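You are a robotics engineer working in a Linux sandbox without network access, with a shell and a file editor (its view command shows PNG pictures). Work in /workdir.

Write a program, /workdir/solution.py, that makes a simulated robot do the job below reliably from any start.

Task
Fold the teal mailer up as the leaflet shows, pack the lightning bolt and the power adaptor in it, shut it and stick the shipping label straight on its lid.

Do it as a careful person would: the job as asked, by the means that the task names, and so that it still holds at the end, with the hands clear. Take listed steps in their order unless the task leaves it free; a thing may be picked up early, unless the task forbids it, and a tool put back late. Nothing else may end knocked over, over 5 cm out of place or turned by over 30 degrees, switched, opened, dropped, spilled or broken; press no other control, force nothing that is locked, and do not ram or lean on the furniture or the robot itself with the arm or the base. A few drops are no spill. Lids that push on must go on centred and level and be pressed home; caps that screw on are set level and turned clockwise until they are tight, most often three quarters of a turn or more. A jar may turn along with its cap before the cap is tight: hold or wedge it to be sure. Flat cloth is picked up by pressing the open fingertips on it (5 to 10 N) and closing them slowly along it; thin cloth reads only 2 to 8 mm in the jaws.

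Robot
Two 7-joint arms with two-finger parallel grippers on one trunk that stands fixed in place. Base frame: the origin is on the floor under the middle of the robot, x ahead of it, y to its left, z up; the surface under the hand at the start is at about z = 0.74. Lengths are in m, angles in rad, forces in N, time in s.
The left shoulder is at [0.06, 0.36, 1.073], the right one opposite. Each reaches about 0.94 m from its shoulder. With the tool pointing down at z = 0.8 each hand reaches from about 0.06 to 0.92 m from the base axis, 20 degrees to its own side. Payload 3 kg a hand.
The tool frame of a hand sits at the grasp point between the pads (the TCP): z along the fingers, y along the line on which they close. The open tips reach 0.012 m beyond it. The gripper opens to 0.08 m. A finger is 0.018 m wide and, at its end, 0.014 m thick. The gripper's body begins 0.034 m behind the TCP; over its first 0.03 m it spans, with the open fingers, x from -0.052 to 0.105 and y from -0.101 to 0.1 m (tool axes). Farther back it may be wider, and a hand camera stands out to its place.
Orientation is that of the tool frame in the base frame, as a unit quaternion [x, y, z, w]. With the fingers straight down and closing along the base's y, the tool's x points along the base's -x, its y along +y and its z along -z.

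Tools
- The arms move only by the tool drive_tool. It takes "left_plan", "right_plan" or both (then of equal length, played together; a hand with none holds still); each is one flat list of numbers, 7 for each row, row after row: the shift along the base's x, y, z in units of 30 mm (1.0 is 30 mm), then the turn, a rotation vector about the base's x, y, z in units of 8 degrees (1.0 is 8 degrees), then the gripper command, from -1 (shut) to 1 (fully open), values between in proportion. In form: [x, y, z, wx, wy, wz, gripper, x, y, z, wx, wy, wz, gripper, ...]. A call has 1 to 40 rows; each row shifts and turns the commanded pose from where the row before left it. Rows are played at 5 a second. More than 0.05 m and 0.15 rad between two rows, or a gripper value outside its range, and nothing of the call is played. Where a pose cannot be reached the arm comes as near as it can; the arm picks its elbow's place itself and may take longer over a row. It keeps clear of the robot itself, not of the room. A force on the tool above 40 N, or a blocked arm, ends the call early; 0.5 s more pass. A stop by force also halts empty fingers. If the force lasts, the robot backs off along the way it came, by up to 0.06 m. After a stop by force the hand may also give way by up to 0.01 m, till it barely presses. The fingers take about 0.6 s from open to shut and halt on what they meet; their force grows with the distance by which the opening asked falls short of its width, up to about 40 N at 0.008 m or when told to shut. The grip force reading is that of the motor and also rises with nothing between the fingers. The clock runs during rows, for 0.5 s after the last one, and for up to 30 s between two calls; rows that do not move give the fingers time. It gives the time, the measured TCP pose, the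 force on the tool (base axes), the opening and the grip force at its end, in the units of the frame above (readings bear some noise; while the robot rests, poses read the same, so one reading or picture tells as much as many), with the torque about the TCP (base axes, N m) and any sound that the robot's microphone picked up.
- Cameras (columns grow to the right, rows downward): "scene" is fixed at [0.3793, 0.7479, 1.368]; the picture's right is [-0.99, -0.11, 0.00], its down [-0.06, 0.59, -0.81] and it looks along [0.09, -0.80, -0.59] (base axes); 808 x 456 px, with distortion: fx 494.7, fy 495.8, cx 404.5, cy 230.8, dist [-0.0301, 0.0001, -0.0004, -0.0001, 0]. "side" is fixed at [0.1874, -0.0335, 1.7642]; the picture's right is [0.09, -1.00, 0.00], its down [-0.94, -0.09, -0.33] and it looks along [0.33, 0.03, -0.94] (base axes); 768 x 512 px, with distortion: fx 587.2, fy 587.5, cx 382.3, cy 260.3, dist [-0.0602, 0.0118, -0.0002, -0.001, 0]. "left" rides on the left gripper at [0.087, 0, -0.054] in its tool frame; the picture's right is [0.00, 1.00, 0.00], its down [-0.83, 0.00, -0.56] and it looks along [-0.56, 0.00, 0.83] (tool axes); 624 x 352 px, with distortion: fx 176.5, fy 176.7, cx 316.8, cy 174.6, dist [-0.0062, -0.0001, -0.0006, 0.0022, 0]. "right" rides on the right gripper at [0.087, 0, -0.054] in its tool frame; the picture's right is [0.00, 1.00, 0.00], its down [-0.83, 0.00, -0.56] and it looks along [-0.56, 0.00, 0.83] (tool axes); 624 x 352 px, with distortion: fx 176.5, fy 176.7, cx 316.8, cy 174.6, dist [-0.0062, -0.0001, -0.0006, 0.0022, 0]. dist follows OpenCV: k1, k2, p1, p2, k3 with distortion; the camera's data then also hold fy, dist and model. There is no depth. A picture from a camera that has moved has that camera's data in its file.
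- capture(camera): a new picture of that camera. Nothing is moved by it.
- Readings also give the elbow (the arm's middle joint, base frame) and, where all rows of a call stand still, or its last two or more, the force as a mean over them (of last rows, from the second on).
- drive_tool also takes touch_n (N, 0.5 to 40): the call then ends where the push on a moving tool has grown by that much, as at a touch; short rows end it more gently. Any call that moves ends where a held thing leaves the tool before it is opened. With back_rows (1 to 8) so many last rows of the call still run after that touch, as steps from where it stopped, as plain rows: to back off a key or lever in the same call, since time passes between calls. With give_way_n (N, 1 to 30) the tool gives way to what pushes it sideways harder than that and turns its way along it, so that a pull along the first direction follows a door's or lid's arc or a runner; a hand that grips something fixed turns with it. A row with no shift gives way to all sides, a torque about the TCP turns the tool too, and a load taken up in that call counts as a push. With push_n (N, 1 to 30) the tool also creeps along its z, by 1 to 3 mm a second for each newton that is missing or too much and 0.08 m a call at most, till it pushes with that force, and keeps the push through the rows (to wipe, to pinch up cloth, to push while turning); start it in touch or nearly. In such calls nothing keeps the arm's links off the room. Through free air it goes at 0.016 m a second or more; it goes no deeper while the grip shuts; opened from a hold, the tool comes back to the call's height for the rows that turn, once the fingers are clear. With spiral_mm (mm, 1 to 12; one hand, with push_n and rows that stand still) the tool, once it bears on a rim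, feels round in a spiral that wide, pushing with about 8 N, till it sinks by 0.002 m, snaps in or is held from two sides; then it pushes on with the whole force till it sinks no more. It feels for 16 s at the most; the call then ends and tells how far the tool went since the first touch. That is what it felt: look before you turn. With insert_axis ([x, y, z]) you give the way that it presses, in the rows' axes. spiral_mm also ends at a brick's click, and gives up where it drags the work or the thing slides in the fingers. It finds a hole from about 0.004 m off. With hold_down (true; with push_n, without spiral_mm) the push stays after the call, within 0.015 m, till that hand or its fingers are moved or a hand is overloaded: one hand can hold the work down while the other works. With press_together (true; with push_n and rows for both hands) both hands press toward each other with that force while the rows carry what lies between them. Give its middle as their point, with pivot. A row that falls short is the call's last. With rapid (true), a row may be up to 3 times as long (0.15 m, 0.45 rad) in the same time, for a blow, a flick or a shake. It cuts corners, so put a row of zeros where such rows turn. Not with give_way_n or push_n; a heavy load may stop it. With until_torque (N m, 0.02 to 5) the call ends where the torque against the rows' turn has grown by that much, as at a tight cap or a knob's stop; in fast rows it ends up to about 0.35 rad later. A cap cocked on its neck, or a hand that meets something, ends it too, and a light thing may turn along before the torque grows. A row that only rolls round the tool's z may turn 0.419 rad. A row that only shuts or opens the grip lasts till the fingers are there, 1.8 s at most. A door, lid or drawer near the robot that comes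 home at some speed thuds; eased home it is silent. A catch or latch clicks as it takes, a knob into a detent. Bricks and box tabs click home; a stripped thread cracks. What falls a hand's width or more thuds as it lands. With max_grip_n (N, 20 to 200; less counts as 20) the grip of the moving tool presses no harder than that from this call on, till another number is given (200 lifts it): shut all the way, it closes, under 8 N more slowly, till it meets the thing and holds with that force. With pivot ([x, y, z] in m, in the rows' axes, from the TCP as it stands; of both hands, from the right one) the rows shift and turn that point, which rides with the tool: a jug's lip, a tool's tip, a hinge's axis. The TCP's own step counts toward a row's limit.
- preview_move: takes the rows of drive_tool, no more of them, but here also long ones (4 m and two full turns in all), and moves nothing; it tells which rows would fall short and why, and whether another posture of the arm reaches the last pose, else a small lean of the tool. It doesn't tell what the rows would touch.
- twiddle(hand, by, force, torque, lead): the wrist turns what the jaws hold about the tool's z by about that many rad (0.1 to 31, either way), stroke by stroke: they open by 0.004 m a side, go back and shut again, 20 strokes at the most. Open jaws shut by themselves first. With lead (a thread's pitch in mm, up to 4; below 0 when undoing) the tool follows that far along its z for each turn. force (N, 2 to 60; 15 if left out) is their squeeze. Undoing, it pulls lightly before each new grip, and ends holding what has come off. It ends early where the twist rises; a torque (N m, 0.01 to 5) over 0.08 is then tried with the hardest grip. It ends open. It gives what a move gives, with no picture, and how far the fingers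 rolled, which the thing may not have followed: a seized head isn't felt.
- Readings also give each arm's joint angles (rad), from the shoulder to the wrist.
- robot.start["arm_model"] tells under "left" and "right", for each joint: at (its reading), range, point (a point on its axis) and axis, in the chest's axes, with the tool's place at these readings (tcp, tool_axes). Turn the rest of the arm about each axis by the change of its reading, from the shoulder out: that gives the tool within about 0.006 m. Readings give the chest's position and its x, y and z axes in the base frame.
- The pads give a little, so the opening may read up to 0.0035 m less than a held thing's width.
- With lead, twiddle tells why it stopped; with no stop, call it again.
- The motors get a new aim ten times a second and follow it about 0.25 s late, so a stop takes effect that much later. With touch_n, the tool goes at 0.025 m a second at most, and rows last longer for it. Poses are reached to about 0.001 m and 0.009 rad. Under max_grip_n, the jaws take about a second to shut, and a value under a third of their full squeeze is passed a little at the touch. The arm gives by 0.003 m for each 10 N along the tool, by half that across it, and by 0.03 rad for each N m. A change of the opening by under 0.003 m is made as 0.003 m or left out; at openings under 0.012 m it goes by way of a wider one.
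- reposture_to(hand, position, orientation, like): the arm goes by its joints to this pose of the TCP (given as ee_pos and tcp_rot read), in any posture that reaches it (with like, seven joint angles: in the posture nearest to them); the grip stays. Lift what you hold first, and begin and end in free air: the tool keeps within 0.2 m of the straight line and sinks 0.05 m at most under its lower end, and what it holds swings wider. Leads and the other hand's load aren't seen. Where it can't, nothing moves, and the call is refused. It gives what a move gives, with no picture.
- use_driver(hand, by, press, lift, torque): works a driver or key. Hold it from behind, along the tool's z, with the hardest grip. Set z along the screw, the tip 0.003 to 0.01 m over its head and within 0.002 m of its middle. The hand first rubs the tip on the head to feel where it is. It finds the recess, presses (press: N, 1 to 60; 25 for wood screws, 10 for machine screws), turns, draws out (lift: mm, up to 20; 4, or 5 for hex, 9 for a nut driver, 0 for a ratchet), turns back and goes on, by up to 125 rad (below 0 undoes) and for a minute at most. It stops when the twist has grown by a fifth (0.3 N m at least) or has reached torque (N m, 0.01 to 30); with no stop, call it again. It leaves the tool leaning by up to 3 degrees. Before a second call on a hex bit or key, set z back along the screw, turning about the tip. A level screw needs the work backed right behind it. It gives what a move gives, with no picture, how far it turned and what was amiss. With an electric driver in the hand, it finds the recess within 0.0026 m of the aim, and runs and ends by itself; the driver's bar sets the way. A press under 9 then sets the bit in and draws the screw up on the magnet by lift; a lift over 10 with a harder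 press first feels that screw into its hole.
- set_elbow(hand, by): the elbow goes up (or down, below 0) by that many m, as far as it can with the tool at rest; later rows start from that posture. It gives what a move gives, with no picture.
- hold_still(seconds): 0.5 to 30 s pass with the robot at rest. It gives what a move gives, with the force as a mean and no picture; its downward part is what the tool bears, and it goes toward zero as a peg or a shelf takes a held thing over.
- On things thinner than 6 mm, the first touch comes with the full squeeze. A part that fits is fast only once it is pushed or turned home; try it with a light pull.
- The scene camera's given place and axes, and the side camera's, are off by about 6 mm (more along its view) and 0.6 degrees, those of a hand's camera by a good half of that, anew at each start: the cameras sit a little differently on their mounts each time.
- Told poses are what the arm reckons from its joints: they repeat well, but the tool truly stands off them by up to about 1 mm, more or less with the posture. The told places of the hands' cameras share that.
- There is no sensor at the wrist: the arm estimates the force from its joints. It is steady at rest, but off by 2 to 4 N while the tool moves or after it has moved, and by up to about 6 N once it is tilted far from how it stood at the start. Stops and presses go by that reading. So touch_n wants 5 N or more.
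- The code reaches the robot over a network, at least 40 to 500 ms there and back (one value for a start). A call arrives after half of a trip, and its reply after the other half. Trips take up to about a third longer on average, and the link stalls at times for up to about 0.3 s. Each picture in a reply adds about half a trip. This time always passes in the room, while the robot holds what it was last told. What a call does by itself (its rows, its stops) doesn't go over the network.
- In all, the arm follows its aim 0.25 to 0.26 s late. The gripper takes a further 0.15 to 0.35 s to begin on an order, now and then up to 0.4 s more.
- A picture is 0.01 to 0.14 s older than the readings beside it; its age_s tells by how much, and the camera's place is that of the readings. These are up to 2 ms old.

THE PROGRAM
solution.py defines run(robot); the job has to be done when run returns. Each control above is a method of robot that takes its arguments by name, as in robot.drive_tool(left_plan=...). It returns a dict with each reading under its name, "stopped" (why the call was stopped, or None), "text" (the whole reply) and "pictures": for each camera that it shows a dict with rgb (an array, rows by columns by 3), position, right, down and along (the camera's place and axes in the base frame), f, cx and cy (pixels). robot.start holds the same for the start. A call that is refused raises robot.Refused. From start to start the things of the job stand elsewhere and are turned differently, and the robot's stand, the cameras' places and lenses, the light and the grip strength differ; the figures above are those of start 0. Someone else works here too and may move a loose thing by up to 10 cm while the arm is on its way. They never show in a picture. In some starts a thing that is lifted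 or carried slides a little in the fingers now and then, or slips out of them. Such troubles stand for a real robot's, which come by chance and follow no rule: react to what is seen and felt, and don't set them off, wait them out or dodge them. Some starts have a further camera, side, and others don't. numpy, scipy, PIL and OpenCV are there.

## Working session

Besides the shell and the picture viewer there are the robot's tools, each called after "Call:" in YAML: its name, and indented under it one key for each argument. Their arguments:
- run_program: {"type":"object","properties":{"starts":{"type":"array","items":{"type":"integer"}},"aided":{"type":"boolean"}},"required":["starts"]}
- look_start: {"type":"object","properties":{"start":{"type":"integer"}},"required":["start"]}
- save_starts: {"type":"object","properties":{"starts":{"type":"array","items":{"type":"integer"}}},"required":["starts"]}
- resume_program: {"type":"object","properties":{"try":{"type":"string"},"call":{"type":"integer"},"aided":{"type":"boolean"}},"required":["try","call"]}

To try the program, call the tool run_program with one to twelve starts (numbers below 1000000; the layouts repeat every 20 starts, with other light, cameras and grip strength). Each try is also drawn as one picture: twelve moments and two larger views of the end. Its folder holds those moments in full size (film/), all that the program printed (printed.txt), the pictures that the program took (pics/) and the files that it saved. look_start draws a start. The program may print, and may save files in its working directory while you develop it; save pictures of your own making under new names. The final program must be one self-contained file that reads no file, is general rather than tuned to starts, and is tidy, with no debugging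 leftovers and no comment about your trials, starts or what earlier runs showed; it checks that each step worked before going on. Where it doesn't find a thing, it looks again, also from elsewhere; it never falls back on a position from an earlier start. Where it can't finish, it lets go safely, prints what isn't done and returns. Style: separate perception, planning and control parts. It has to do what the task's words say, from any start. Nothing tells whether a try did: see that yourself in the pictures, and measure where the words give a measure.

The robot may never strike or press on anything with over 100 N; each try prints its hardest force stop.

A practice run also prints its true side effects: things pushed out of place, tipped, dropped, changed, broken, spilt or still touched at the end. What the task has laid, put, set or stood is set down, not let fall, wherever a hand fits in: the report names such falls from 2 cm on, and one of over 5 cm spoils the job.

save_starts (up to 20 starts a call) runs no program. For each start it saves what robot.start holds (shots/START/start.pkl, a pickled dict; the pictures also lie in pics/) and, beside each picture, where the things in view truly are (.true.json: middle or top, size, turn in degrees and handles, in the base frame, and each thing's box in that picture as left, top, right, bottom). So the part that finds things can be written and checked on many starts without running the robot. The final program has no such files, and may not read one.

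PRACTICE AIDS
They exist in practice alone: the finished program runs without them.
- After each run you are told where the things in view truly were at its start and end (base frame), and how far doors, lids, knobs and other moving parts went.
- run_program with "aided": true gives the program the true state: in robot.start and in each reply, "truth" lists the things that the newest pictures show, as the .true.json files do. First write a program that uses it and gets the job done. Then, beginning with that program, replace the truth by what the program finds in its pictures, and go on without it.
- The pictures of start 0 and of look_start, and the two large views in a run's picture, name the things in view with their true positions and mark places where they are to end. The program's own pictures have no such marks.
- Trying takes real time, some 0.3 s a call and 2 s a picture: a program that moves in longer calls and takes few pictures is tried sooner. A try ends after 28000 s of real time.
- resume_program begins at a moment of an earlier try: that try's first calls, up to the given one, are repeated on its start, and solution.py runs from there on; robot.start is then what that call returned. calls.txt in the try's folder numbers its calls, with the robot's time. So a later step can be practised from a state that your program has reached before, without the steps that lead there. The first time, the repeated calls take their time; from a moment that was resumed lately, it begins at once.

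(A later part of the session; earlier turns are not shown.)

View /workdir/view/m.png

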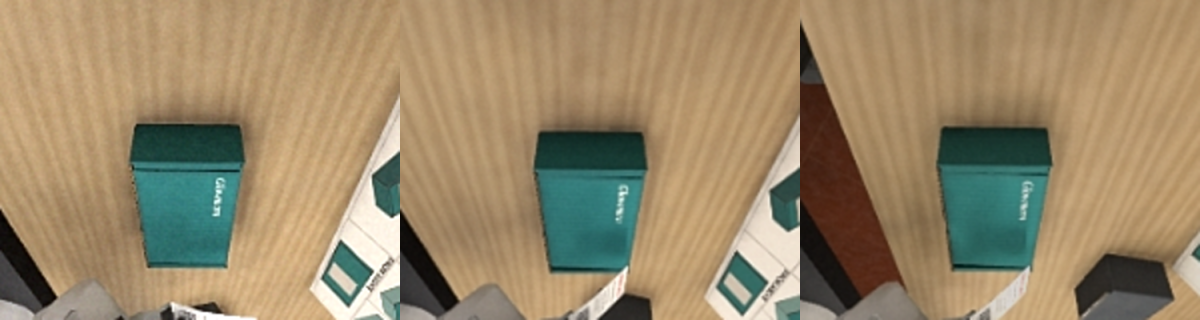

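```bash
cd /workdir; ls; wc -l src/*.py; cat src/job.py
```

```text
__pycache__
b.sh
dry.sh
old
p.sh
pics
runs
shots
solution.py
src
start0
tools
view
   77 src/card.py
  162 src/ctl.py
   60 src/dev.py
  133 src/geo.py
  724 src/job.py
    1 src/m1.py
   12 src/main.py
  394 src/plan.py
  308 src/see.py
 1871 total

# ======================================================================================
# Control: the job
# ======================================================================================

# A step is tried until `done` holds. `expect` gives the creases that it should leave.
Step = namedtuple("Step", "name act expect done")
ATTEMPTS = 5
SEEN = 0.55       # the least support for a fit to be trusted
GLIMPSED = 0.35   # the same where the thing is partly hidden


def rolled(name):
    return {f"{name} {part}": 90.0 for part in ("front ear", "back ear", "outer", "top", "inner")}


class Job:
    def __init__(self, robot):
        self.arms = Arms(robot)
        self.eyes = Eyes(robot)
        self.troubles = (Trouble, robot.Refused)
        self.mailer = {"z": TABLE}   # its state, as last seen
        self.places = {}             # the goods and the label
        self.packed = set()
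        self.locked = set()          # the sides whose tabs have clicked home
        self.labelled = self.smoothed = False
        self.edge = self.sites = None
        self.attempt = 0

    @property
    def box(self):
        return place_of(self.mailer)

    def crease(self, name):
        return self.mailer.get(name, 0.0)

    # ---- looking

    def overview(self, number=0):
        self.arms.bring({hand: (lookout(side, number), self.arms.joints(hand)) for side, hand in HAND.items()})
        return self.eyes.views()

    def find(self, name, state, views=None):
        """Searches the whole table for a thing, from one lookout after another."""
        for number in range(3):
            views = views if views and number == 0 else self.overview(number)
            found = discover(SHAPES[name], state, views)
            dbg(self, f'find {name} {number}', est=(name, found))
            if found["support"] > (GLIMPSED if name == MAILER and not self.sites else SEEN):
                return toward_feeder(found, views) if name == LABEL else found
        raise Trouble(f"the {name} is nowhere to be seen")

    def locate(self, item, views=None):
        self.places[item.name] = place_of(self.find(item.name, {"z": TABLE}, views))

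    def survey(self):
        """Calibrates the cameras on the flat sheet, finds the things, and chooses where to work."""
        overview = self.overview()
        self.mailer = self.find(MAILER, {"z": TABLE}, overview)
        self.stand_back()
        views = overview + self.eyes.views()
        self.arms.go_both({hand: [watch(side, self.box.origin, 120, 140, 10)] for side, hand in HAND.items()})
        self.mailer = self.eyes.calibrate(self.mailer, views + self.eyes.views())
        dbg(self, f'calibrated {self.eyes.mounts}', est=(MAILER, self.mailer))
        if self.mailer["support"] < 0.8:
            raise Trouble("the views of the sheet do not agree")
        for item in ITEMS:
            self.locate(item, overview)
        self.places[LABEL] = place_of(self.find(LABEL, {"z": TABLE + FEEDER_HEIGHT}, overview))
        self.edge = table_edge(overview)
        self.sites = choose_sites(self.edge, self.places[LABEL])
        dbg(self, f'edge {self.edge} sites {[site.origin[:2] for site in self.sites]}')

    def watching(self, hand):
        return watch(SIDE[hand], self.box.origin)

    def stand_back(self, left=ELBOW_OUT, right=ELBOW_OUT):
        self.arms.bring({"left": (self.watching("left"), left), "right": (self.watching("right"), right)})

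    def look(self, expect=None):
        """Measures the mailer from both sides, and also from the front if its wings are in question."""
        expect = expect or {}
        spreads = {**ON_TABLE, **dict.fromkeys(expect, 20.0)}
        if self.crease("back") > 30:
            spreads = {"front": 3.0, "back": 3.0, "lid": 3.0, "tuck": 8.0, **spreads}
        self.stand_back()
        views = self.eyes.views()
        if "left wing" in expect or "right wing" in expect:
            views += self.overview()
        guesses = [{**self.mailer, **expect}] + [self.mailer] * bool(expect)
        fit = best_fit(SHAPES[MAILER], guesses, spreads, views)
        dbg(self, 'look', est=(MAILER, fit))
        if fit["support"] < SEEN:
            self.mailer = self.find(MAILER, self.mailer)
            self.stand_back()
            fit = best_fit(SHAPES[MAILER], [self.mailer, {**self.mailer, **expect}], spreads, self.eyes.views())
        self.mailer = {**fit, **{name: angle for side in self.locked for name, angle in rolled(HAND[side]).items()}}

    def has_moved(self, *hands):
        """A quick look at the mailer from where the hands are, which takes note if it is elsewhere."""
        fit = best_fit(SHAPES[MAILER], [self.mailer], ON_TABLE, self.eyes.views(*hands))
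        dbg(self, 'confirm', est=(MAILER, fit))
        moved = np.linalg.norm(self.box.local(place_of(fit).origin)) > 12
        if moved:
            self.mailer = fit
        return moved

    def confirm(self):
        """A last look before the hands touch the mailer."""
        if self.has_moved():
            raise Trouble("the mailer has moved")

    # ---- making room

    def sheet_site(self):
        return room_for_front(self.box, self.places[LABEL], self.edge)

    def in_the_way(self):
        zones = busy_zones(self.sites, self.sheet_site())
        return [item for item in ITEMS if gap(footprint(item, self.places[item.name]), zones) < 4]

    def clear_site(self):
        """Moves those of the goods aside that lie where the hands will need room."""
        for item in self.in_the_way():
            views, zones = self.overview(), busy_zones(self.sites, self.sheet_site()) + [(self.box, SHEET)]
            self.locate(item, views)
            own = [(self.places[item.name], [outskirts(item, 15)])]
            for goal, points in waiting_places(item, zones, self.sites.home):
                if all(gap(point[None], own) == 0 for point in points[~bare(points, views)]):
                    break
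            else:
                raise Trouble(f"there is no room for the {item.name}")
            dbg(self, f'{item.name} to {goal.origin} {goal.yaw}')
            goal = handy(item, goal)
            with self.carrying(item, goal):
                self.put_down(item, goal)

    def slide_sheet(self):
        """Slides the flat sheet away from the feeder, under two open fingers. It lags behind them."""
        arms, frame, shift = self.arms, self.box, self.sheet_site().origin - self.box.origin
        hand = HAND[self.near_side()]
        start = Pose(frame.origin + (TIP + CARD + 1) * UP, attitude(-90 * SIDE[hand]), 80.0)
        arms.go(hand, shifted(start, 110 * UP))
        self.confirm()
        arms.go(hand, shifted(start, 5 * UP))
        if not arms.touch(hand, -11 * UP):
            raise Trouble("the sheet is not under the hand")
        pressing = shifted(arms.told[hand], -1.5 * UP)
        arms.go(hand, 0.5, pressing, 1.5, shifted(pressing, 1.4 * shift))
        dbg(self, 'slid', hand)
        arms.let_up(hand)
        self.mailer.update(zip("xyz", frame.origin + shift))

    # ---- the front and back walls

    def near_side(self):
        """The side whose hand reaches the middle of the mailer best."""
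        return 1 if self.box.origin[1] < 130 else -1

    def front_side(self):
        """The side on which the front wall lies."""
        return 1 if cos(self.box.yaw) > -0.05 else -1

    def raise_front(self):
        """One hand holds the sheet down. The other pushes against its front edge and drags that up."""
        arms, frame = self.arms, self.box.mirrored(self.front_side())
        lifter, holder = HAND[frame.side], HAND[-frame.side]

        def tip():
            return frame.local(arms.measured(lifter).pos) + attitude(-90) @ NAIL

        def felt(hand):
            return (arms.force(hand) @ frame.axes)[1]

        def bite(edge):
            y, z, pull = edge + 2.5, floor - 0.2, 4.0
            paths = {lifter: [15.0, edge_push(frame, edge - 5, 12), edge_push(frame, edge - 5, 4),
                              1.0, edge_push(frame, edge - 5, z), 0.8, edge_push(frame, y, z)],
                     holder: [3.0, sheet_hold(frame, floor + CARD + 1), 1.0, sheet_hold(frame, floor - 6, pull)]}
            for _ in range(6):
                if arms.move(paths, step=0.8):
                    return False, max(edge, tip()[1])
                dbg(self, 'in', lifter, holder)
                if -felt(lifter) > 10.5:
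                    break
                y += np.clip((12.5 + felt(lifter)) / 2, 0.8, 3.0)
                pull += np.clip((7 - felt(holder)) / 3, 0, 2)
                paths = {lifter: [edge_push(frame, y, z)], holder: [sheet_hold(frame, floor - 6, pull)]}
            edge = tip()[1] + 1.0
            arc = [edge_push(frame, y + WALL * (1 - cos(angle)), z + WALL * sin(angle)) for angle in range(4, 49, 4)]
            return not arms.move({lifter: arc}) and -felt(lifter) > 4.5, edge

        edge, floor = -HALF_DEPTH - WALL, 0.0
        ways = {holder: [sheet_hold(frame, 220, -60), sheet_hold(frame, 120, -30)],
                lifter: [edge_push(frame, -125, 220), edge_push(frame, -100, 120)]}
        arms.ready({holder: [self.watching(holder), *ways[holder], sheet_hold(frame, 0)],
                    lifter: [self.watching(lifter), *ways[lifter], edge_push(frame, edge - 5, 0), behind_front(frame, edge, 110)]},
                   self.attempt // 2)
        arms.go_both(ways)
        self.confirm()
        if self.crease("front") < 12:
            arms.go_both({holder: [sheet_hold(frame, 20, -30)], lifter: [edge_push(frame, -90, 7)]})
            if not arms.touch(lifter, -9 * UP):
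                raise Trouble("the sheet is not under the hand")
            floor = tip()[2] - CARD
            arms.go(lifter, edge_push(frame, -90, 12), edge_push(frame, edge - 5, 12))
            arms.go(holder, sheet_hold(frame, 8))
            for _ in range(6):
                lifted, edge = bite(edge)
                dbg(self, 'top', lifter, holder)
                arms.go(lifter, edge_push(frame, edge - 5, tip()[2] + 2), step=15)
                if lifted:
                    break
            else:
                raise Trouble("the front edge does not come up")
        else:
            arms.go_both({holder: [sheet_hold(frame, 8), 2.0, sheet_hold(frame, -3)], lifter: [edge_push(frame, edge - 10, 60)]})
        arms.go(lifter, edge_push(frame, edge - 5, 7), *[behind_front(frame, edge, angle) for angle in range(20, 111, 5)], step=15)
        arms.wait(3)
        dbg(self, 'over', lifter, holder)
        arms.go(lifter, *[behind_front(frame, edge, angle) for angle in range(100, 54, -10)])
        arms.go_both({lifter: [shifted(arms.told[lifter], frame.axes @ (0, -10, 90)), edge_push(frame, -125, 220)],
                      holder: [sheet_hold(frame, 10), sheet_hold(frame, 140), sheet_hold(frame, 230, -60)]})

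    def plan_carry(self):
        """The hand, grasp and first posture with the most ease to carry the sheet to its site."""
        options, wall = [], self.crease("front")
        for side, hand in HAND.items():
            frame = self.box.mirrored(side)
            hanging = Place((450, 20, TABLE + CARRY), -90, side, SLOPE)
            for cost, grasp in ((0, (60, 0)), (0.04, (60, 180)), (0.08, (-30, 0)), (0.12, (-30, 180))):
                path = [shifted(wall_pinch(frame, grasp, wall, 40, 130), 160 * UP), *carry_path(frame, grasp, wall, hanging)]
                joints, ease = self.arms.reach[hand].follow(path[::-1], ELBOW_WIDE - np.radians([0] * 6 + [grasp[1]]))
                options.append((min(ease, 0.12) - cost - 0.03 * (side != self.front_side()), frame, grasp, hanging, path, joints))
        return sorted(options, key=lambda option: -option[0])[self.attempt // 2][1:]

    def begin_back(self):
        """Carries the sheet to its site, and bends its back crease while it hangs in the air."""
        arms, wall = self.arms, self.crease("front")
        frame, grasp, hanging, path, joints = self.plan_carry()
        carrier, bender = HAND[frame.side], HAND[-frame.side]
        dbg(self, f'carry {carrier} {grasp} {joints}')
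        arms.bring({bender: (aside(-frame.side, hanging.origin), ELBOW_UP)})
        arms.bring({carrier: (path[0], joints)}, 0.1)
        arms.go(carrier, wall_pinch(frame, grasp, wall, 40, 130))
        self.confirm()
        arms.go(carrier, wall_pinch(frame, grasp, wall, 40))
        arms.pinch(carrier, "the front wall")
        try:
            arms.go(carrier, 8.0, path[2], 20.0, *path[3:], turn=4)
            dbg(self, 'carried', carrier)
            arms.swing_elbow(carrier, ELBOW_WIDE)
            dbg(self, 'swung', carrier)
            self.bend_back(hanging.mirrored(-frame.side))
        finally:
            self.lay_down(self.sites.laying.mirrored(frame.side), grasp)

    def bend_back(self, frame):
        arms, hand = self.arms, HAND[frame.side]
        arms.go(hand, shifted(wing_pinch(frame, 0, 80, 130), 100 * UP))
        guess = {**self.mailer, **state_of(frame), "front": HANGING, "back": 0.0}
        fit = best_fit(SHAPES[MAILER], [guess], {**ON_TABLE, "z": 20.0, "pitch": 6.0, "roll": 6.0, "back": 5.0}, self.eyes.views(hand))
        dbg(self, f'hanging {place_of(fit).origin - frame.origin} {np.array([fit[k] for k in ("yaw", "pitch", "roll", "back")])} {fit["support"]:.2f}', hand, est=(MAILER, fit))
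        arms.go(hand, shifted(wing_pinch(frame, 0, 80, 70), 30 * UP), wing_pinch(frame, 0, 80, 45), 15.0, wing_pinch(frame, 0, 80))
        arms.pinch(hand, "the lid's wing")
        arms.go(hand, *[wing_pinch(frame, angle, 0) for angle in range(5, 126, 5)])
        arms.wait(3)
        dbg(self, '125', 'left', 'right')
        arms.go(hand, *[wing_pinch(frame, angle, 0) for angle in range(120, 64, -5)])

    def lay_down(self, site, grasp):
        """Lays the hanging sheet on the table, once the other hand is out of the way."""
        arms, carrier, bender = self.arms, HAND[site.side], HAND[-site.side]
        arms.grip(bender, 50)
        clear = backed(arms.told[bender], 60)
        arms.move({bender: [clear, shifted(backed(clear, 60), 40 * UP), aside(-site.side, site.origin)]})
        if arms.measured(carrier).width > 1.5:
            low = shifted(wall_pinch(site, grasp, 55, 0), (max(0, 450 - site.origin[0]), 0, 30))
            arms.move({carrier: [20.0, shifted(low, 140 * UP), low, 8.0, shifted(wall_pinch(site, grasp, 55, 0), 25 * UP),
                                 shifted(wall_pinch(site, grasp, 68, 0), UP)]})
            self.mailer.update(state_of(site))
        arms.grip(carrier, 60)
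        arms.go(carrier, 12.0, backed(arms.told[carrier], 60), 45.0, wall_pinch(site, grasp, 88, 60, 220))
        dbg(self, 'laid', carrier, bender)

    def overfold_walls(self):
< truncated lines 311-466 >
... 40 and shift < 6:
                break
        arms.go(hand, over_item(item, place, 40, 70), 15.0, item_grasp(item, place, 30, 70), item_grasp(item, place, item.grip_z, 70))
        arms.grip(hand, 0)
        dbg(self, 'gripped', hand)
        if not self.holds(item):
            raise Trouble(f"the {item.name} is not between the jaws")

    @contextmanager
    def carrying(self, item, goal):
        """Picks an item up, and sets it back down if what follows goes wrong."""
        self.pick(item, goal)
        place = self.places[item.name]
        try:
            self.arms.go("left", 20.0, item_grasp(item, place, 30, 0), 45.0, over_item(item, place, 130, 0))
            yield
        except self.troubles:
            if self.holds(item) and self.arms.told["left"].width == 0:
                self.arms.move({"left": [raised(self.arms.told["left"], TABLE + 140)]})
                self.put_down(item, place)
            raise

    def release(self, item, place, height):
        """Lowers the held item until the fingertips are at a height or it stands, and lets go."""
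        arms, hand = self.arms, "left"
        arms.go(hand, item_grasp(item, place, height + 16, 0), step=12)
        arms.move({hand: [item_grasp(item, place, height, 0)]}, step=4, touch_n=7)
        dbg(self, 'low', hand)
        arms.grip(hand, item.width + 7)
        arms.go(hand, item_grasp(item, place, 30, item.width + 7), over_item(item, place, 80, item.width + 7), step=20)

    def put_down(self, item, place):
        self.arms.go("left", over_item(item, place, 130, 0), item_grasp(item, place, 30, 0))
        self.release(item, place, item.grip_z + 0.5)
        self.places[item.name] = place

    def slid(self, item, place):
        """How far the held item has slid from `place`, where it would be had it stayed put in the jaws."""
        fit = best_fit(SHAPES[item.name], [state_of(place)], {"x": 8.0, "y": 8.0, "z": 4.0, "yaw": 3.0}, self.eyes.views("left"))
        dbg(self, f'held {place_of(fit).origin - place.origin}', 'left', est=(item.name, fit))
        if not self.holds(item):
            raise Trouble(f"the {item.name} has slipped out")
        return place_of(fit).origin - place.origin if fit["support"] > GLIMPSED else np.zeros(3)

    def spot(self, item):
        return Place(self.box.point((*item.spot, 0)), self.box.yaw + item.turn)

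    def inside(self, place):
        return gap(place.origin[None], [(self.box, INSIDE)]) == 0

    def pack(self, item):
        arms, hand = self.arms, "left"

        def above(x, y, z, width=0):
            return shifted(item_grasp(item, self.spot(item), z, width), self.box.axes @ (x, y, 0))

        self.locate(item)
        if not self.inside(self.places[item.name]):
            self.stand_back()
            with self.carrying(item, self.spot(item)):
                arms.go(hand, above(-230, -70, 130))
                self.has_moved("right")
                arms.go(hand, above(0, -50, 130), 20.0, above(0, -25, 90), above(0, 0, 85))
                spot = self.spot(item)
                slid = self.slid(item, Place(spot.origin + (85 - item.grip_z) * UP, spot.yaw))
                goal = Place(spot.origin - (*slid[:2], 0), spot.yaw)
                arms.go(hand, item_grasp(item, goal, 80, 0))
                self.release(item, goal, 24.5)
            arms.go(hand, above(0, -25, 110, 70))
            fit = best_fit(SHAPES[item.name], [{**state_of(spot), "z": TABLE + CARD}], ON_TABLE, self.eyes.views(hand))
            dbg(self, 'packed', hand, est=(item.name, fit))
            arms.go(hand, above(0, -50, 130, 70), above(-230, -70, 130, 70))
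            if fit["support"] < 0.3 or not self.inside(place_of(fit)):
                raise Trouble(f"the {item.name} is not seen in the box")
        self.packed.add(item)

    # ---- shutting

    def hold_rim(self, frame):
        """Sets the hand opposite the frame's side just over the front wall's top edge."""
        holder = HAND[-frame.side]
        self.arms.go(holder, shifted(rim_press(frame, 100, 170), frame.axes @ (0, -20, 0)), rim_press(frame, 40))
        self.confirm()
        self.arms.go(holder, rim_press(frame, 4), step=10)

    def leave_rim(self, frame):
        holder = HAND[-frame.side]
        self.arms.let_up(holder, 11)
        self.arms.go(holder, rim_press(frame, 40), rim_press(frame, 70, 170))

    def crease_tuck(self):
        arms, frame, hand, holder = self.arms, self.box.mirrored(-1), "left", "right"
        first = self.crease("tuck")
        self.stand_back(left=ELBOW_UP)
        self.hold_rim(frame)
        arms.go(hand, shifted(tuck_pinch(frame, first, 60, 130), 40 * UP), tuck_pinch(frame, first, 60, 40), 15.0, tuck_pinch(frame, first, 60))
        arms.pinch(hand, "the tuck flap")
        arms.hold_down(holder, 22)
        arms.go(hand, *[tuck_pinch(frame, tuck, 0) for tuck in np.linspace(first, 125, 27)[1:]])
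        arms.wait(3)
        dbg(self, 'tuck', hand, holder)
        arms.go(hand, *[tuck_pinch(frame, tuck, 0) for tuck in range(120, 69, -5)])
        arms.grip(hand, 30)
        arms.go(hand, 10.0, tuck_pinch(frame, 70, 30, 40), 45.0, shifted(tuck_pinch(frame, 20, 30, 150), 40 * UP))
        self.leave_rim(frame)

    def crease_wing(self, side):
        arms, frame, hand, holder = self.arms, self.box.mirrored(side), HAND[side], HAND[-side]
        first = max(0.0, self.crease(hand + " wing"))
        around = wing_grasp(frame, first, -first, 60, back_off=28.5)
        self.hold_rim(frame)
        arms.go(hand, shifted(around, frame.axes @ (110, 0, 60)), 20.0, around)
        arms.pinch(hand, "the lid's wing")
        arms.hold_down(holder, 22)
        arms.go(hand, *[wing_grasp(frame, angle, -angle, 0) for angle in np.linspace(first, 60, 13)[1:]])
        arms.wait(3)
        keys = (60, -58, 10), (64, -52, 20), (70, -44, 32), (78, -36, 42), (86, -28, 46), (98, -20, 46)
        arms.go(hand, *[wing_grasp(frame, *key) for key in keys], turn=4, loose=True)
        arms.wait(3)
        dbg(self, 'wing', hand, holder)
        away = wing_grasp(frame, 45, 0, 70)
        arms.go(hand, 10.0, wing_grasp(frame, 80, -10, 50), away, 45.0, shifted(away, frame.axes @ (130, 0, 60)), loose=True)
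        self.leave_rim(frame)

    def overfold_wings(self):
        """Folds both wings flat against the lid at once, so that they spring back to about square."""
        frames = {hand: self.box.mirrored(side) for side, hand in HAND.items()}

        def both(path, **options):
            self.arms.go_both({hand: path(frame) for hand, frame in frames.items()}, **options)

        self.stand_back()
        both(lambda f: [shifted(wing_cage(f, 200, 28, 10), 40 * UP), wing_cage(f, 160, 28, 10)])
        self.confirm()
        both(lambda f: [wing_cage(f, 130, 28, 10), 6.0, wing_cage(f, 76, 28, 10)])
        both(lambda f: [wing_cage(f, *key) for key in ((64, 26), (58, 16), (57, 11), (57, 11))], step=2, loose=True)
        self.arms.wait(3)
        dbg(self, 'flat', 'left', 'right')
        both(lambda f: [2.0, wing_cage(f, 60, 31), wing_cage(f, 76, 31, 4), 6.0, wing_cage(f, 110, 31, 10),
                        45.0, shifted(wing_cage(f, 200, 31, 10), 60 * UP)], loose=True)

    def shut_lid(self):
        arms, box = self.arms, self.box.mirrored(self.near_side())
        hand = HAND[box.side]
        self.stand_back()
        arms.go(HAND[-box.side], watch(-box.side, box.origin, 305))
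        ready = corner_grasp(box, 0, 10)
        arms.go(hand, shifted(ready, box.axes @ (190, 20, 90)), shifted(ready, box.axes @ (0, 20, 50)))
        self.confirm()
        arms.go(hand, 15.0, ready, corner_grasp(box, 0))
        arms.go(hand, *[corner_grasp(box, stage) for stage in np.arange(0.25, 8.1, 0.25)], loose=True)
        dbg(self, 'tucked', hand)
        keys = (163, -6, 68), (169, -2, 68), (175, 3, 80), (182, 6, 80)
        arms.go(hand, *[lid_push(box, *key) for key in keys], step=2, turn=2, loose=True)
        dbg(self, 'down', hand)
        arms.go(hand, shifted(lid_push(box, *keys[-1]), 25 * UP), box.pose((0, -35, TOP_Z + 25), 0), 4.0, box.pose((0, -35, TOP_Z + 4), 0))
        arms.press(hand, 10, 10)
        dbg(self, 'pressed', hand)
        arms.let_up(hand, 30)

    # ---- labelling

    def see_label(self, guess, spreads, *hands):
        fit = best_fit(SHAPES[LABEL], [state_of(guess)], spreads, self.eyes.views(*hands))
        dbg(self, f'label {guess.local(place_of(fit).origin)} {np.array([fit[k] for k in ("yaw", "pitch", "roll")])}', est=(LABEL, fit))
        return place_of(fit) if fit["support"] > SEEN else None

    def label_spot(self):
        return Place(self.box.point((23, 0, TOP_Z + MID)), self.box.yaw)

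    def take_label(self, spot):
        """Peels the label off its feeder with the right hand, and returns the heading that it is held with."""
        arms, hand, options = self.arms, "right", []
        for cost, heading in ((0, 0), (0.05, 180)):
            path = sum(label_path(self.places[LABEL], spot, heading), [])
            options += [(rating - cost, heading, path[0], joints) for rating, joints in arms.reach[hand].postures(path, arms.joints(hand), 60)]
        _, heading, first, joints = sorted(options, key=lambda option: -option[0])[self.attempt // 2]
        dbg(self, f'label heading {heading} {_:.2f} {joints}')
        arms.bring({"left": (watch(-1, self.box.origin, 230), ELBOW_OUT), hand: (first, joints)})
        for number in (1, 2):
            arms.go(hand, label_path(self.places[LABEL], spot, heading)[0][number])
            seen = self.see_label(self.places[LABEL], ON_TABLE, hand)
            if seen is None:
                self.places[LABEL] = place_of(self.find(LABEL, {"z": TABLE + FEEDER_HEIGHT}))
                raise Trouble("the label is not where it was")
            self.places[LABEL] = seen
        approach, peeling = label_path(self.places[LABEL], spot, heading)[:2]
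        arms.go(hand, *approach[2:], step=12)
        dbg(self, 'at label', hand)
        arms.grip(hand, 0)
        arms.go(hand, *peeling, step=5.0, loose=True)
        return heading

    def stick_label(self):
        arms, hand, helper = self.arms, "right", "left"
        spot = Place(self.label_spot().point((0, -3, 0)), self.box.yaw)
        heading = self.take_label(spot)
        over, laying, leaving = label_path(self.places[LABEL], spot, heading)[2:]
        arms.go(hand, over[0], loose=True)
        held = Place(over[0].pos + (TIP + 26) * over[0].rot[:, 2], spot.yaw, pitch=-40)
        if self.see_label(held, {"x": 8.0, "y": 8.0, "z": 8.0, "yaw": 6.0, "pitch": 8.0, "roll": 3.0}, helper) is None:
            raise Trouble("the label is not between the jaws")
        arms.go(hand, over[1], step=10, loose=True)
        arms.go(hand, *laying, step=2, loose=True)
        dbg(self, 'laid', hand)
        arms.go(helper, label_dab(spot, -100, 60, 160), label_dab(spot, 0, 45, 60), 10.0, label_dab(spot, 0, 38, 4))
        arms.hold_down(helper, 10)
        dbg(self, 'pinned', hand, helper)
        arms.go(hand, *leaving[:-1], 30.0, leaving[-1], step=2, loose=True)
        arms.let_up(helper, 12)
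        arms.go(helper, label_dab(spot, 0, 45, 60), label_dab(spot, -100, 60, 160))
        arms.go(hand, spot.pose((170, -40, 150), heading, (0, -15)))
        self.labelled = True

    def smooth_label(self):
        """Presses the label on all over."""
        arms, hand, spot = self.arms, HAND[self.near_side()], self.label_spot()
        spot = (self.see_label(spot, ON_TABLE) or spot).mirrored(SIDE[hand])
        arms.go_both({HAND[-spot.side]: [watch(-spot.side, spot.origin, 305)], hand: [spot.pose((0, 34, 60), 0)]})
        for y in (32, 11, -11, -32):
            for x in (-16, 16):
                arms.go(hand, spot.pose((x, y, 8), 0), 3.0, spot.pose((x, y, 1), 0))
                arms.press(hand, 8, 6)
                dbg(self, 'dab', hand)
                arms.let_up(hand, 12)
        self.smoothed = True

    # ---- the whole

    def steps(self):
        def reached(**least):
            return lambda: all(self.crease(name.replace("_", " ")) >= angle for name, angle in least.items())

        def side(number, *sites):
            name = HAND[number]
            return Step(f"rolling the {name} side", lambda: self.make_side(number, *(getattr(self.sites, site) for site in sites)),
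                        {**rolled(name), "front": 88.0, "back": 88.0},
                        lambda: number in self.locked and self.crease(name + " outer") > 75)

        def packing(item):
            return Step(f"packing the {item.name}", lambda: self.pack(item), {}, lambda: item in self.packed)

        def wing(number):
            name = HAND[number] + " wing"
            return Step(f"creasing the {name}", lambda: self.crease_wing(number), {name: 54.0}, lambda: self.crease(name) > 40)

        return [
            Step("finding the things", self.survey, None, lambda: self.sites),
            Step("making room", self.clear_site, {}, lambda: not self.in_the_way()),
            Step("sliding the sheet clear", self.slide_sheet, {}, lambda: np.linalg.norm(self.sheet_site().origin - self.box.origin) < 15),
            Step("raising the front wall", self.raise_front, {"front": 60.0}, reached(front=45)),
            Step("raising the back wall", self.begin_back, {"back": 57.0, "front": 60.0}, reached(back=45)),
            Step("standing the walls up", self.overfold_walls, {"front": 82.0, "back": 79.0}, reached(front=75, back=73)),
            side(-1, "left", "left"), side(1, "right", "home"), packing(BOLT), packing(ADAPTOR),
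            Step("creasing the tuck flap", self.crease_tuck, {"tuck": 67.0}, reached(tuck=55)),
            wing(-1), wing(1),
            Step("squaring the wings", self.overfold_wings, {"left wing": 92.0, "right wing": 92.0}, reached(left_wing=80, right_wing=80)),
            Step("shutting the lid", self.shut_lid, {"lid": 90.0, "tuck": 89.0}, reached(lid=78)),
            Step("laying the label on", self.stick_label, {}, lambda: self.labelled),
            Step("pressing the label on", self.smooth_label, {}, lambda: self.smoothed),
        ]

    def guarded(self, name, act):
        """Tells whether an action ran through. If it did not, the hands let go."""
        try:
            act()
            return True
        except self.troubles as trouble:
            print(f"Trouble in {name}: {trouble}")
            dbg(self, f'TROUBLE {trouble}', 'left', 'right')
            self.arms.withdraw()
            return False

    def perform(self, step):
        """Tries a step until it is seen to be done, and tells whether it is."""
        for self.attempt in range(ATTEMPTS):
            if step.done():
                return True
            dbg(self, f'==== {step.name} {self.attempt}')
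            self.guarded(step.name, step.act)
            if step.expect is not None and not any(self.guarded("looking", lambda: self.look(step.expect)) for _ in range(2)):
                return False
        return step.done()
```

```bash
cd /workdir; cat src/ctl.py; cat src/main.py; cat src/m1.py; cat b.sh p.sh
```

```text
# ======================================================================================
# Control: the arms
# ======================================================================================

class Trouble(Exception):
    """A step did not go as planned."""


class Arms:
    """Plays lists of poses, and keeps the pose that each hand was last told."""

    def __init__(self, robot):
        self.robot = robot
        self.reply = robot.start
        self.reach = {hand: Reach(robot.start, hand) for hand in SIDE}
        self.told = {hand: self.measured(hand) for hand in SIDE}
        self.clicks = 0

    def measured(self, hand):
        return Pose(np.array(self.reply[hand + "_ee_pos"]) * 1000,
                    Rotation.from_quat(self.reply[hand + "_tcp_rot"]).as_matrix(),
                    min(self.reply[hand + "_grip_width"] * 1000, 80.0))

    def force(self, hand):
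        return np.array(self.reply[hand + "_contact_force"])

    def joints(self, hand):
        return np.array(self.reply[hand + "_joint angles"])

    def settle(self, hand):
        """Takes the measured pose for the told one, after a call that chose its own way."""
        self.told[hand] = opened(self.measured(hand), self.told[hand].width)

    def astray(self, hand):
        there, told = self.measured(hand), self.told[hand]
        return np.linalg.norm(there.pos - told.pos) > 14 or Rotation.from_matrix(there.rot @ told.rot.T).magnitude() > 0.1

    @staticmethod
    def rows(poses):
        rows = []
        for a, b in zip(poses, poses[1:]):
            turn = np.degrees(Rotation.from_matrix(b.rot @ a.rot.T).as_rotvec())
            rows += [*(b.pos - a.pos) / 30, *turn / 8, np.clip(b.width / 40 - 1, -1, 1)]
        return [float(value) for value in rows]

    def move(self, paths, step=45.0, turn=7.5, loose=False, **options):
        """Plays a path for one hand or for both, and returns why it did not get to the end, or None.

        With `loose`, the jaws only guide the work, so the path goes on when they lose touch with it."""
        tracks = {hand: stepped(hand, [self.told[hand], *path], step, turn) for hand, path in paths.items()}
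        count = max(len(track) for track in tracks.values())
        for track in tracks.values():
            track += [track[-1]] * (count - len(track))
        done = 0
        while done < count - 1:
            parts = {hand: [self.told[hand]] + track[done + 1:done + 41] for hand, track in tracks.items()}
            self.reply = self.robot.drive_tool(**{hand + "_plan": self.rows(part) for hand, part in parts.items()}, **options)
            text, stopped = self.reply["text"], self.reply["stopped"]
            self.clicks += sum(line.count("click") for line in text.splitlines() if "heard" in line)
            self.told.update({hand: part[-1] for hand, part in parts.items()})
            if not stopped and "push_n" not in options and any(map(self.astray, parts)):
                stopped = "a hand fell short of its pose"
            for hand in parts:
                if stopped or "push_n" in options or hand + " hand out of reach" in text:
                    self.settle(hand)
            row = re.search(r"row (\d+).*left the tool", stopped or "")
            if stopped and not (loose and row):
                return stopped
            done += max(1, int(row.group(1)) - 1) if stopped else 40
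        return None

    def go_both(self, paths, **options):
        """Plays paths that have to run through."""
        stopped = self.move(paths, **options)
        if stopped:
            raise Trouble(stopped.split(";")[0])

    def go(self, hand, *path, **options):
        self.go_both({hand: path}, **options)

    def wait(self, seconds):
        self.reply = self.robot.hold_still(seconds=seconds)

    def bring(self, goals, slack=0.4):
        """Takes hands to poses high in the air, each into the posture nearest to the joints given with it."""
        paths, flights = {}, {}
        for hand, (pose, like) in goals.items():
            reach, here = self.reach[hand], self.told[hand]
            wanted = reach.solve(pose, like)[0]
            path = [raised(here, TABLE + 260), pose]
            joints, ease = reach.follow([here, *path], self.joints(hand))
            if ease < 0.05 or np.abs(joints - wanted).max() > slack:
                path, flights[hand] = [opened(raised(here, TABLE + 320), pose.width)], reach.unfolded(pose, wanted)
            paths[hand] = path
        self.move(paths)
        for hand, (pose, wanted) in flights.items():
            self.reply = self.robot.reposture_to(hand=hand, position=(pose.pos / 1000).tolist(), like=wanted.tolist(),
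                                                 orientation=Rotation.from_matrix(pose.rot).as_quat().tolist())
            self.settle(hand)
        short = {hand: [pose] for hand, (pose, _) in goals.items() if np.linalg.norm(self.told[hand].pos - pose.pos) > 10}
        if short:
            self.go_both(short)

    def ready(self, paths, choice=0, swivel=75.0):
        """Brings hands to the starts of their paths, in postures from which they can follow them."""
        goals = {}
        for hand, path in paths.items():
            rated = self.reach[hand].postures(path, self.joints(hand), swivel)
            if not rated:
                raise Trouble(f"the {hand} arm cannot get there")
            good = [joints for rating, joints in rated if rating > 0] or [rated[0][1]]
            goals[hand] = path[0], good[choice % len(good)]
        self.bring(goals, 0.15)

    def swing_elbow(self, hand, like):
        """Moves the elbow toward a posture while the tool stays where it is."""
        reach, joints = self.reach[hand], self.joints(hand)
        wanted = reach.solve(self.told[hand], np.r_[like[:6], joints[6]])[0]
        rise = reach.forward(wanted)[2][3, 2] - reach.forward(joints)[2][3, 2]
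        if abs(rise) > 25:
            self.reply = self.robot.set_elbow(hand=hand, by=float(rise) / 1000)

    def grip(self, hand, width):
        """Sets the opening, and returns what it then reads."""
        self.move({hand: [opened(self.told[hand], width)] * 2})
        return self.measured(hand).width

    def pinch(self, hand, what):
        if not 1.5 < self.grip(hand, 0) < 5:
            raise Trouble(what + " is not between the jaws")

    def touch(self, hand, by):
        """Feels along `by`, and tells whether the tool met something."""
        return bool(self.move({hand: [shifted(self.told[hand], by)]}, step=1.0, touch_n=5))

    def press(self, hand, force, rows=6, width=None):
        """Pushes along the tool with a steady force, while the jaws go to `width`."""
        pose = self.told[hand] if width is None else opened(self.told[hand], width)
        self.move({hand: [pose] * rows}, push_n=force, loose=True)

    def hold_down(self, hand, force=18.0):
        """From just above the work, presses it onto the table until the hand is moved again."""
        for _ in range(3):
            stopped = self.move({hand: [self.told[hand]] * 8}, push_n=force, hold_down=True, insert_axis=[0, 0, -1])
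            if not stopped and self.force(hand)[2] > force / 2:
                return
        raise Trouble(f"the {hand} hand finds nothing to press on")

    def let_up(self, hand, by=25.0):
        self.move({hand: [shifted(self.told[hand], by * UP)] * 2}, step=6.0, loose=True)
        self.settle(hand)

    def withdraw(self):
        """Lets go with both hands, and draws them back the way they point."""
        for hand in SIDE:
            self.settle(hand)
        for hand in SIDE:
            if self.told[hand].pos[2] < TABLE + 250:
                self.move({hand: [opened(backed(self.told[hand], 2), min(80, self.measured(hand).width + 12))] * 4}, loose=True)
                self.move({hand: [backed(self.told[hand], 30), 40.0, backed(self.told[hand], 100)]}, step=10, loose=True)



def run(robot):
    job = Job(robot)
    steps = job.steps()
    while steps and job.perform(steps[0]):
        steps.pop(0)
    if steps:
        job.guarded("standing clear", job.overview)
        print("Not done: " + "; ".join(step.name for step in steps) + ".")
    else:
        print("The mailer is folded, packed, shut and labelled.")
RESUME=None; COUNT=99
#!/bin/bash
# usage: b.sh part...   (concatenates src/part.py into solution.py)
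cd /workdir; : > solution.py; for p in "$@"; do cat src/$p.py >> solution.py; done; python3 -m py_compile solution.py && echo built
#!/bin/bash
# usage: p.sh run [from-regex] [to-regex] [width]
cd /workdir; d=$(ls -d runs/${1:-*} | tail -1); sed -n "/${2:-.}/,/${3:-zzzz}/p" $d/dbg.txt | sed -e "${J:-s/ J\[[^]]*\]//g}" -e 's/ EST  TRUE $//' -e 's/  */ /g' -e 's/(the readings are from after the stop)//' | cut -c1-${4:-170}
```

```bash
cd /workdir; sed -n 305,470p src/job.py
```

```text
        push(1)
        arms.go(pusher, rear(frame, 30, 115, 55, 25), rear(frame, 30, 165, 110, 0), rear(frame, 60, 160, 270, 0),
                frame.pose((120, 0, 270), 0), frame.pose((60, -110, 230), -90), frame.pose((30, -110, 120), -90),
                frame.pose((30, -110, 46), -90))
        push(-1)
        arms.go(pusher, frame.pose((30, -110, 46), -90), frame.pose((30, -120, 140), -90), frame.pose((150, -80, 260), -45))
        arms.let_up(holder)

    # ---- the sides

    def take_front_wall(self, frame):
        arms, holder, there = self.arms, HAND[-frame.side], wall_hold(frame, 36)
        arms.go(holder, shifted(backed(there, 90), frame.axes @ (-60, 0, 60)), shifted(backed(there, 90), frame.axes @ (0, -10, 0)))
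        self.confirm()
        arms.go(holder, 20.0, backed(there, 35), there)
        arms.pinch(holder, "the front wall")
        dbg(self, 'holding', holder)

    def drag(self, site, side):
        """Draws the box to a site by its front wall, which the hand opposite `side` holds."""
        frame, goal = self.box.mirrored(side), site.mirrored(side)
        self.arms.go_both({HAND[side]: [watch(side, site.origin, 230)], HAND[-side]: [wall_hold(frame, 0)]})
        self.arms.go(HAND[-side], wall_hold(goal, 0), step=12, turn=3)
        self.mailer.update(state_of(site))
        return goal

    def leave_front_wall(self, frame):
        arms, holder = self.arms, HAND[-frame.side]
        arms.grip(holder, 30)
        there = arms.told[holder]
        arms.go(holder, backed(there, 45), shifted(there, frame.axes @ (-60, -20, 90)), shifted(there, frame.axes @ (-150, 10, 170)))

    def fold_ears(self, frame, fixed):
        """Turns one side's ears in. The walls are `fixed` once the other side is rolled."""
        arms, hand = self.arms, HAND[frame.side]
        out = frame.axes @ (1, 0, 0)

        def front(angle):
            return ear_push(frame, -1, angle, 0, (0, 0), 88 if fixed else HELD)

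        def back(angle):
            return back_ear_push(frame, angle, fixed)

        arms.go(hand, shifted(front(-18), 90 * UP + 40 * out), shifted(front(-18), 50 * UP), front(-18),
                15.0, *map(front, range(-10, 147, 12)))
        arms.wait(3)
        dbg(self, 'dwell', hand)
        start = shifted(back(0), frame.axes @ (3, 14, 0))
        arms.go(hand, *map(front, range(130, 69, -20)), frame.pose((175, -60, 110), 0, width=80),
                shifted(start, 50 * out + 50 * UP), shifted(start, 25 * out), start, 15.0, *map(back, range(0, 151, 10)))
        arms.wait(3)
        dbg(self, 'dwell', hand)
        arms.go(hand, *map(back, range(135, 74, -15)), shifted(back(75), 40 * UP + 10 * out))
        if fixed:
            arms.go(hand, frame.pose((220, -20, 130), -90))
            return
        arms.go(hand, back_ear_pinch(frame, 68, 40, 45), back_ear_pinch(frame, 68, 40))
        arms.pinch(hand, "the back ear")
        arms.go(hand, *[back_ear_pinch(frame, wall, 0) for wall in range(72, 97, 3)])
        arms.grip(hand, 30)
        arms.go(hand, back_ear_pinch(frame, 86, 30), back_ear_pinch(frame, 86, 30, 50),
                shifted(back_ear_pinch(frame, 80, 0, 70), 120 * out))

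    def check_ears(self, frame):
        hand = HAND[frame.side]
        self.arms.go(hand, ramp(frame, 270, 140, 0, 35))
        ears = [f"{hand} front ear", f"{hand} back ear"]
        guess = {**self.mailer, "front": HELD, **dict.fromkeys(ears, 85.0)}
        fit = best_fit(SHAPES[MAILER], [guess], {"x": 3.0, "y": 3.0, "back": 6.0, **dict.fromkeys(ears, 40.0)}, self.eyes.views(hand))
        dbg(self, 'ears', hand, est=(MAILER, fit))
        if min(fit[ear] for ear in ears) < 45:
            raise Trouble("an ear has not stayed in")

    def roll_side(self, frame, fixed):
        """Tips the box to get under a side flap, rolls that over the ears and presses its tabs home."""
        arms, worker, holder = self.arms, HAND[frame.side], HAND[-frame.side]
        tipping = [wall_hold(frame, 0, roll, 95 if fixed else 141) for roll in np.linspace(0, 20 if fixed else 17, 7)]
        arms.go(worker, ramp(frame, 270, 140, 0, 35))
        arms.go(holder, *tipping)
        arms.go(worker, ramp(frame, 240, 60, 0, 35), ramp(frame, 190, 48, 0, 35), step=20)
        arms.go(holder, *tipping[::-1])
        raising = (175, 70, 0, 33), (160, 91, -30, 30), (139, 103, -70, 25), (119, 106, -90, 25), (97, 99, -90, 30)
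        arms.go(worker, *[ramp(frame, *key) for key in raising], step=10)
        dbg(self, 'raised', worker)
        rolling = ((161, 62, 30, 60), (161, 62, 30, 60), (142, 48, 35, 60), (133, 38, 35, 60), (112, 48, 26, 48),
                   (94, 50, 16, 46), (94, 32, 12, 40), (94, 27, 8, 26), (95, 27, 4, 17))
        ready = astride(frame, 97, 24.5, 0, 15)
        arms.go(worker, *[astride(frame, *key) for key in rolling], ready, ready, step=5, loose=True)
        dbg(self, 'rolled', worker)
        arms.clicks = 0
        for width in (8.4, 8.0, 8.8, 7.6, 8.4, 9.2) * 2:
            arms.press(worker, 22, 18, width)
            dbg(self, f'press {width}', worker)
            arms.press(worker, 22, 8, 15)
            dbg(self, 'open', worker)
            if arms.clicks:
                break
            arms.let_up(worker, 11)
            arms.go(worker, ready, step=2, loose=True)
        arms.press(worker, 27, 8, 22)
        arms.let_up(worker, 20)
        if arms.clicks:
            self.locked.add(frame.side)
        arms.go(worker, astride(frame, 105, 110, 0, 30), astride(frame, 200, 180, 0, 30))

    def make_side(self, side, site, then):
        worker, fixed = HAND[side], -side in self.locked
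        path = [self.watching(worker), watch(side, site.origin, 230), *side_extremes(site.mirrored(side), fixed)]
        self.arms.ready({worker: path}, self.attempt // 2, 85)
        self.take_front_wall(self.box.mirrored(side))
        frame = self.drag(site, side)
        if self.crease(worker + " outer") < 20:
            self.fold_ears(frame, fixed)
            self.check_ears(frame)
        self.roll_side(frame, fixed)
        self.leave_front_wall(self.drag(then, side))

    # ---- packing

    def holds(self, item):
        return abs(self.arms.measured("left").width - item.width) < 6

    def pick(self, item, goal):
        """Picks an item up with the left hand, in a posture that also suits the goal."""
        arms, hand = self.arms, "left"
        place = handy(item, self.places[item.name])
        arms.ready({hand: [watch(-1, self.sites.home.origin), over_item(item, place, 160, 70), item_grasp(item, place, 30, 70),
                           over_item(item, goal, 130, 0), item_grasp(item, goal, 6, 0)]}, self.attempt // 2)
        arms.go(hand, over_item(item, place, 160, 70))
        for height in (110, 40, 40, 40):
            arms.go(hand, over_item(item, place, height, 70))
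            fit = best_fit(SHAPES[item.name], [state_of(place)], ON_TABLE, self.eyes.views(hand))
            dbg(self, f'hover {height}', est=(item.name, fit))
            if fit["support"] < GLIMPSED:
                raise Trouble(f"the {item.name} is not where it was")
            shift = np.linalg.norm(place_of(fit).origin - place.origin)
            self.places[item.name] = place = handy(item, place_of(fit))
            if height == 40 and shift < 6:
                break
        arms.go(hand, over_item(item, place, 40, 70), 15.0, item_grasp(item, place, 30, 70), item_grasp(item, place, item.grip_z, 70))
        arms.grip(hand, 0)
        dbg(self, 'gripped', hand)
        if not self.holds(item):
            raise Trouble(f"the {item.name} is not between the jaws")

    @contextmanager
    def carrying(self, item, goal):
        """Picks an item up, and sets it back down if what follows goes wrong."""
        self.pick(item, goal)
        place = self.places[item.name]
        try:
            self.arms.go("left", 20.0, item_grasp(item, place, 30, 0), 45.0, over_item(item, place, 130, 0))
            yield
        except self.troubles:
            if self.holds(item) and self.arms.told["left"].width == 0:
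                self.arms.move({"left": [raised(self.arms.told["left"], TABLE + 140)]})
                self.put_down(item, place)
            raise

    def release(self, item, place, height):
        """Lowers the held item until the fingertips are at a height or it stands, and lets go."""
        arms, hand = self.arms, "left"
        arms.go(hand, item_grasp(item, place, height + 16, 0), step=12)
        arms.move({hand: [item_grasp(item, place, height, 0)]}, step=4, touch_n=7)
        dbg(self, 'low', hand)
        arms.grip(hand, item.width + 7)
```

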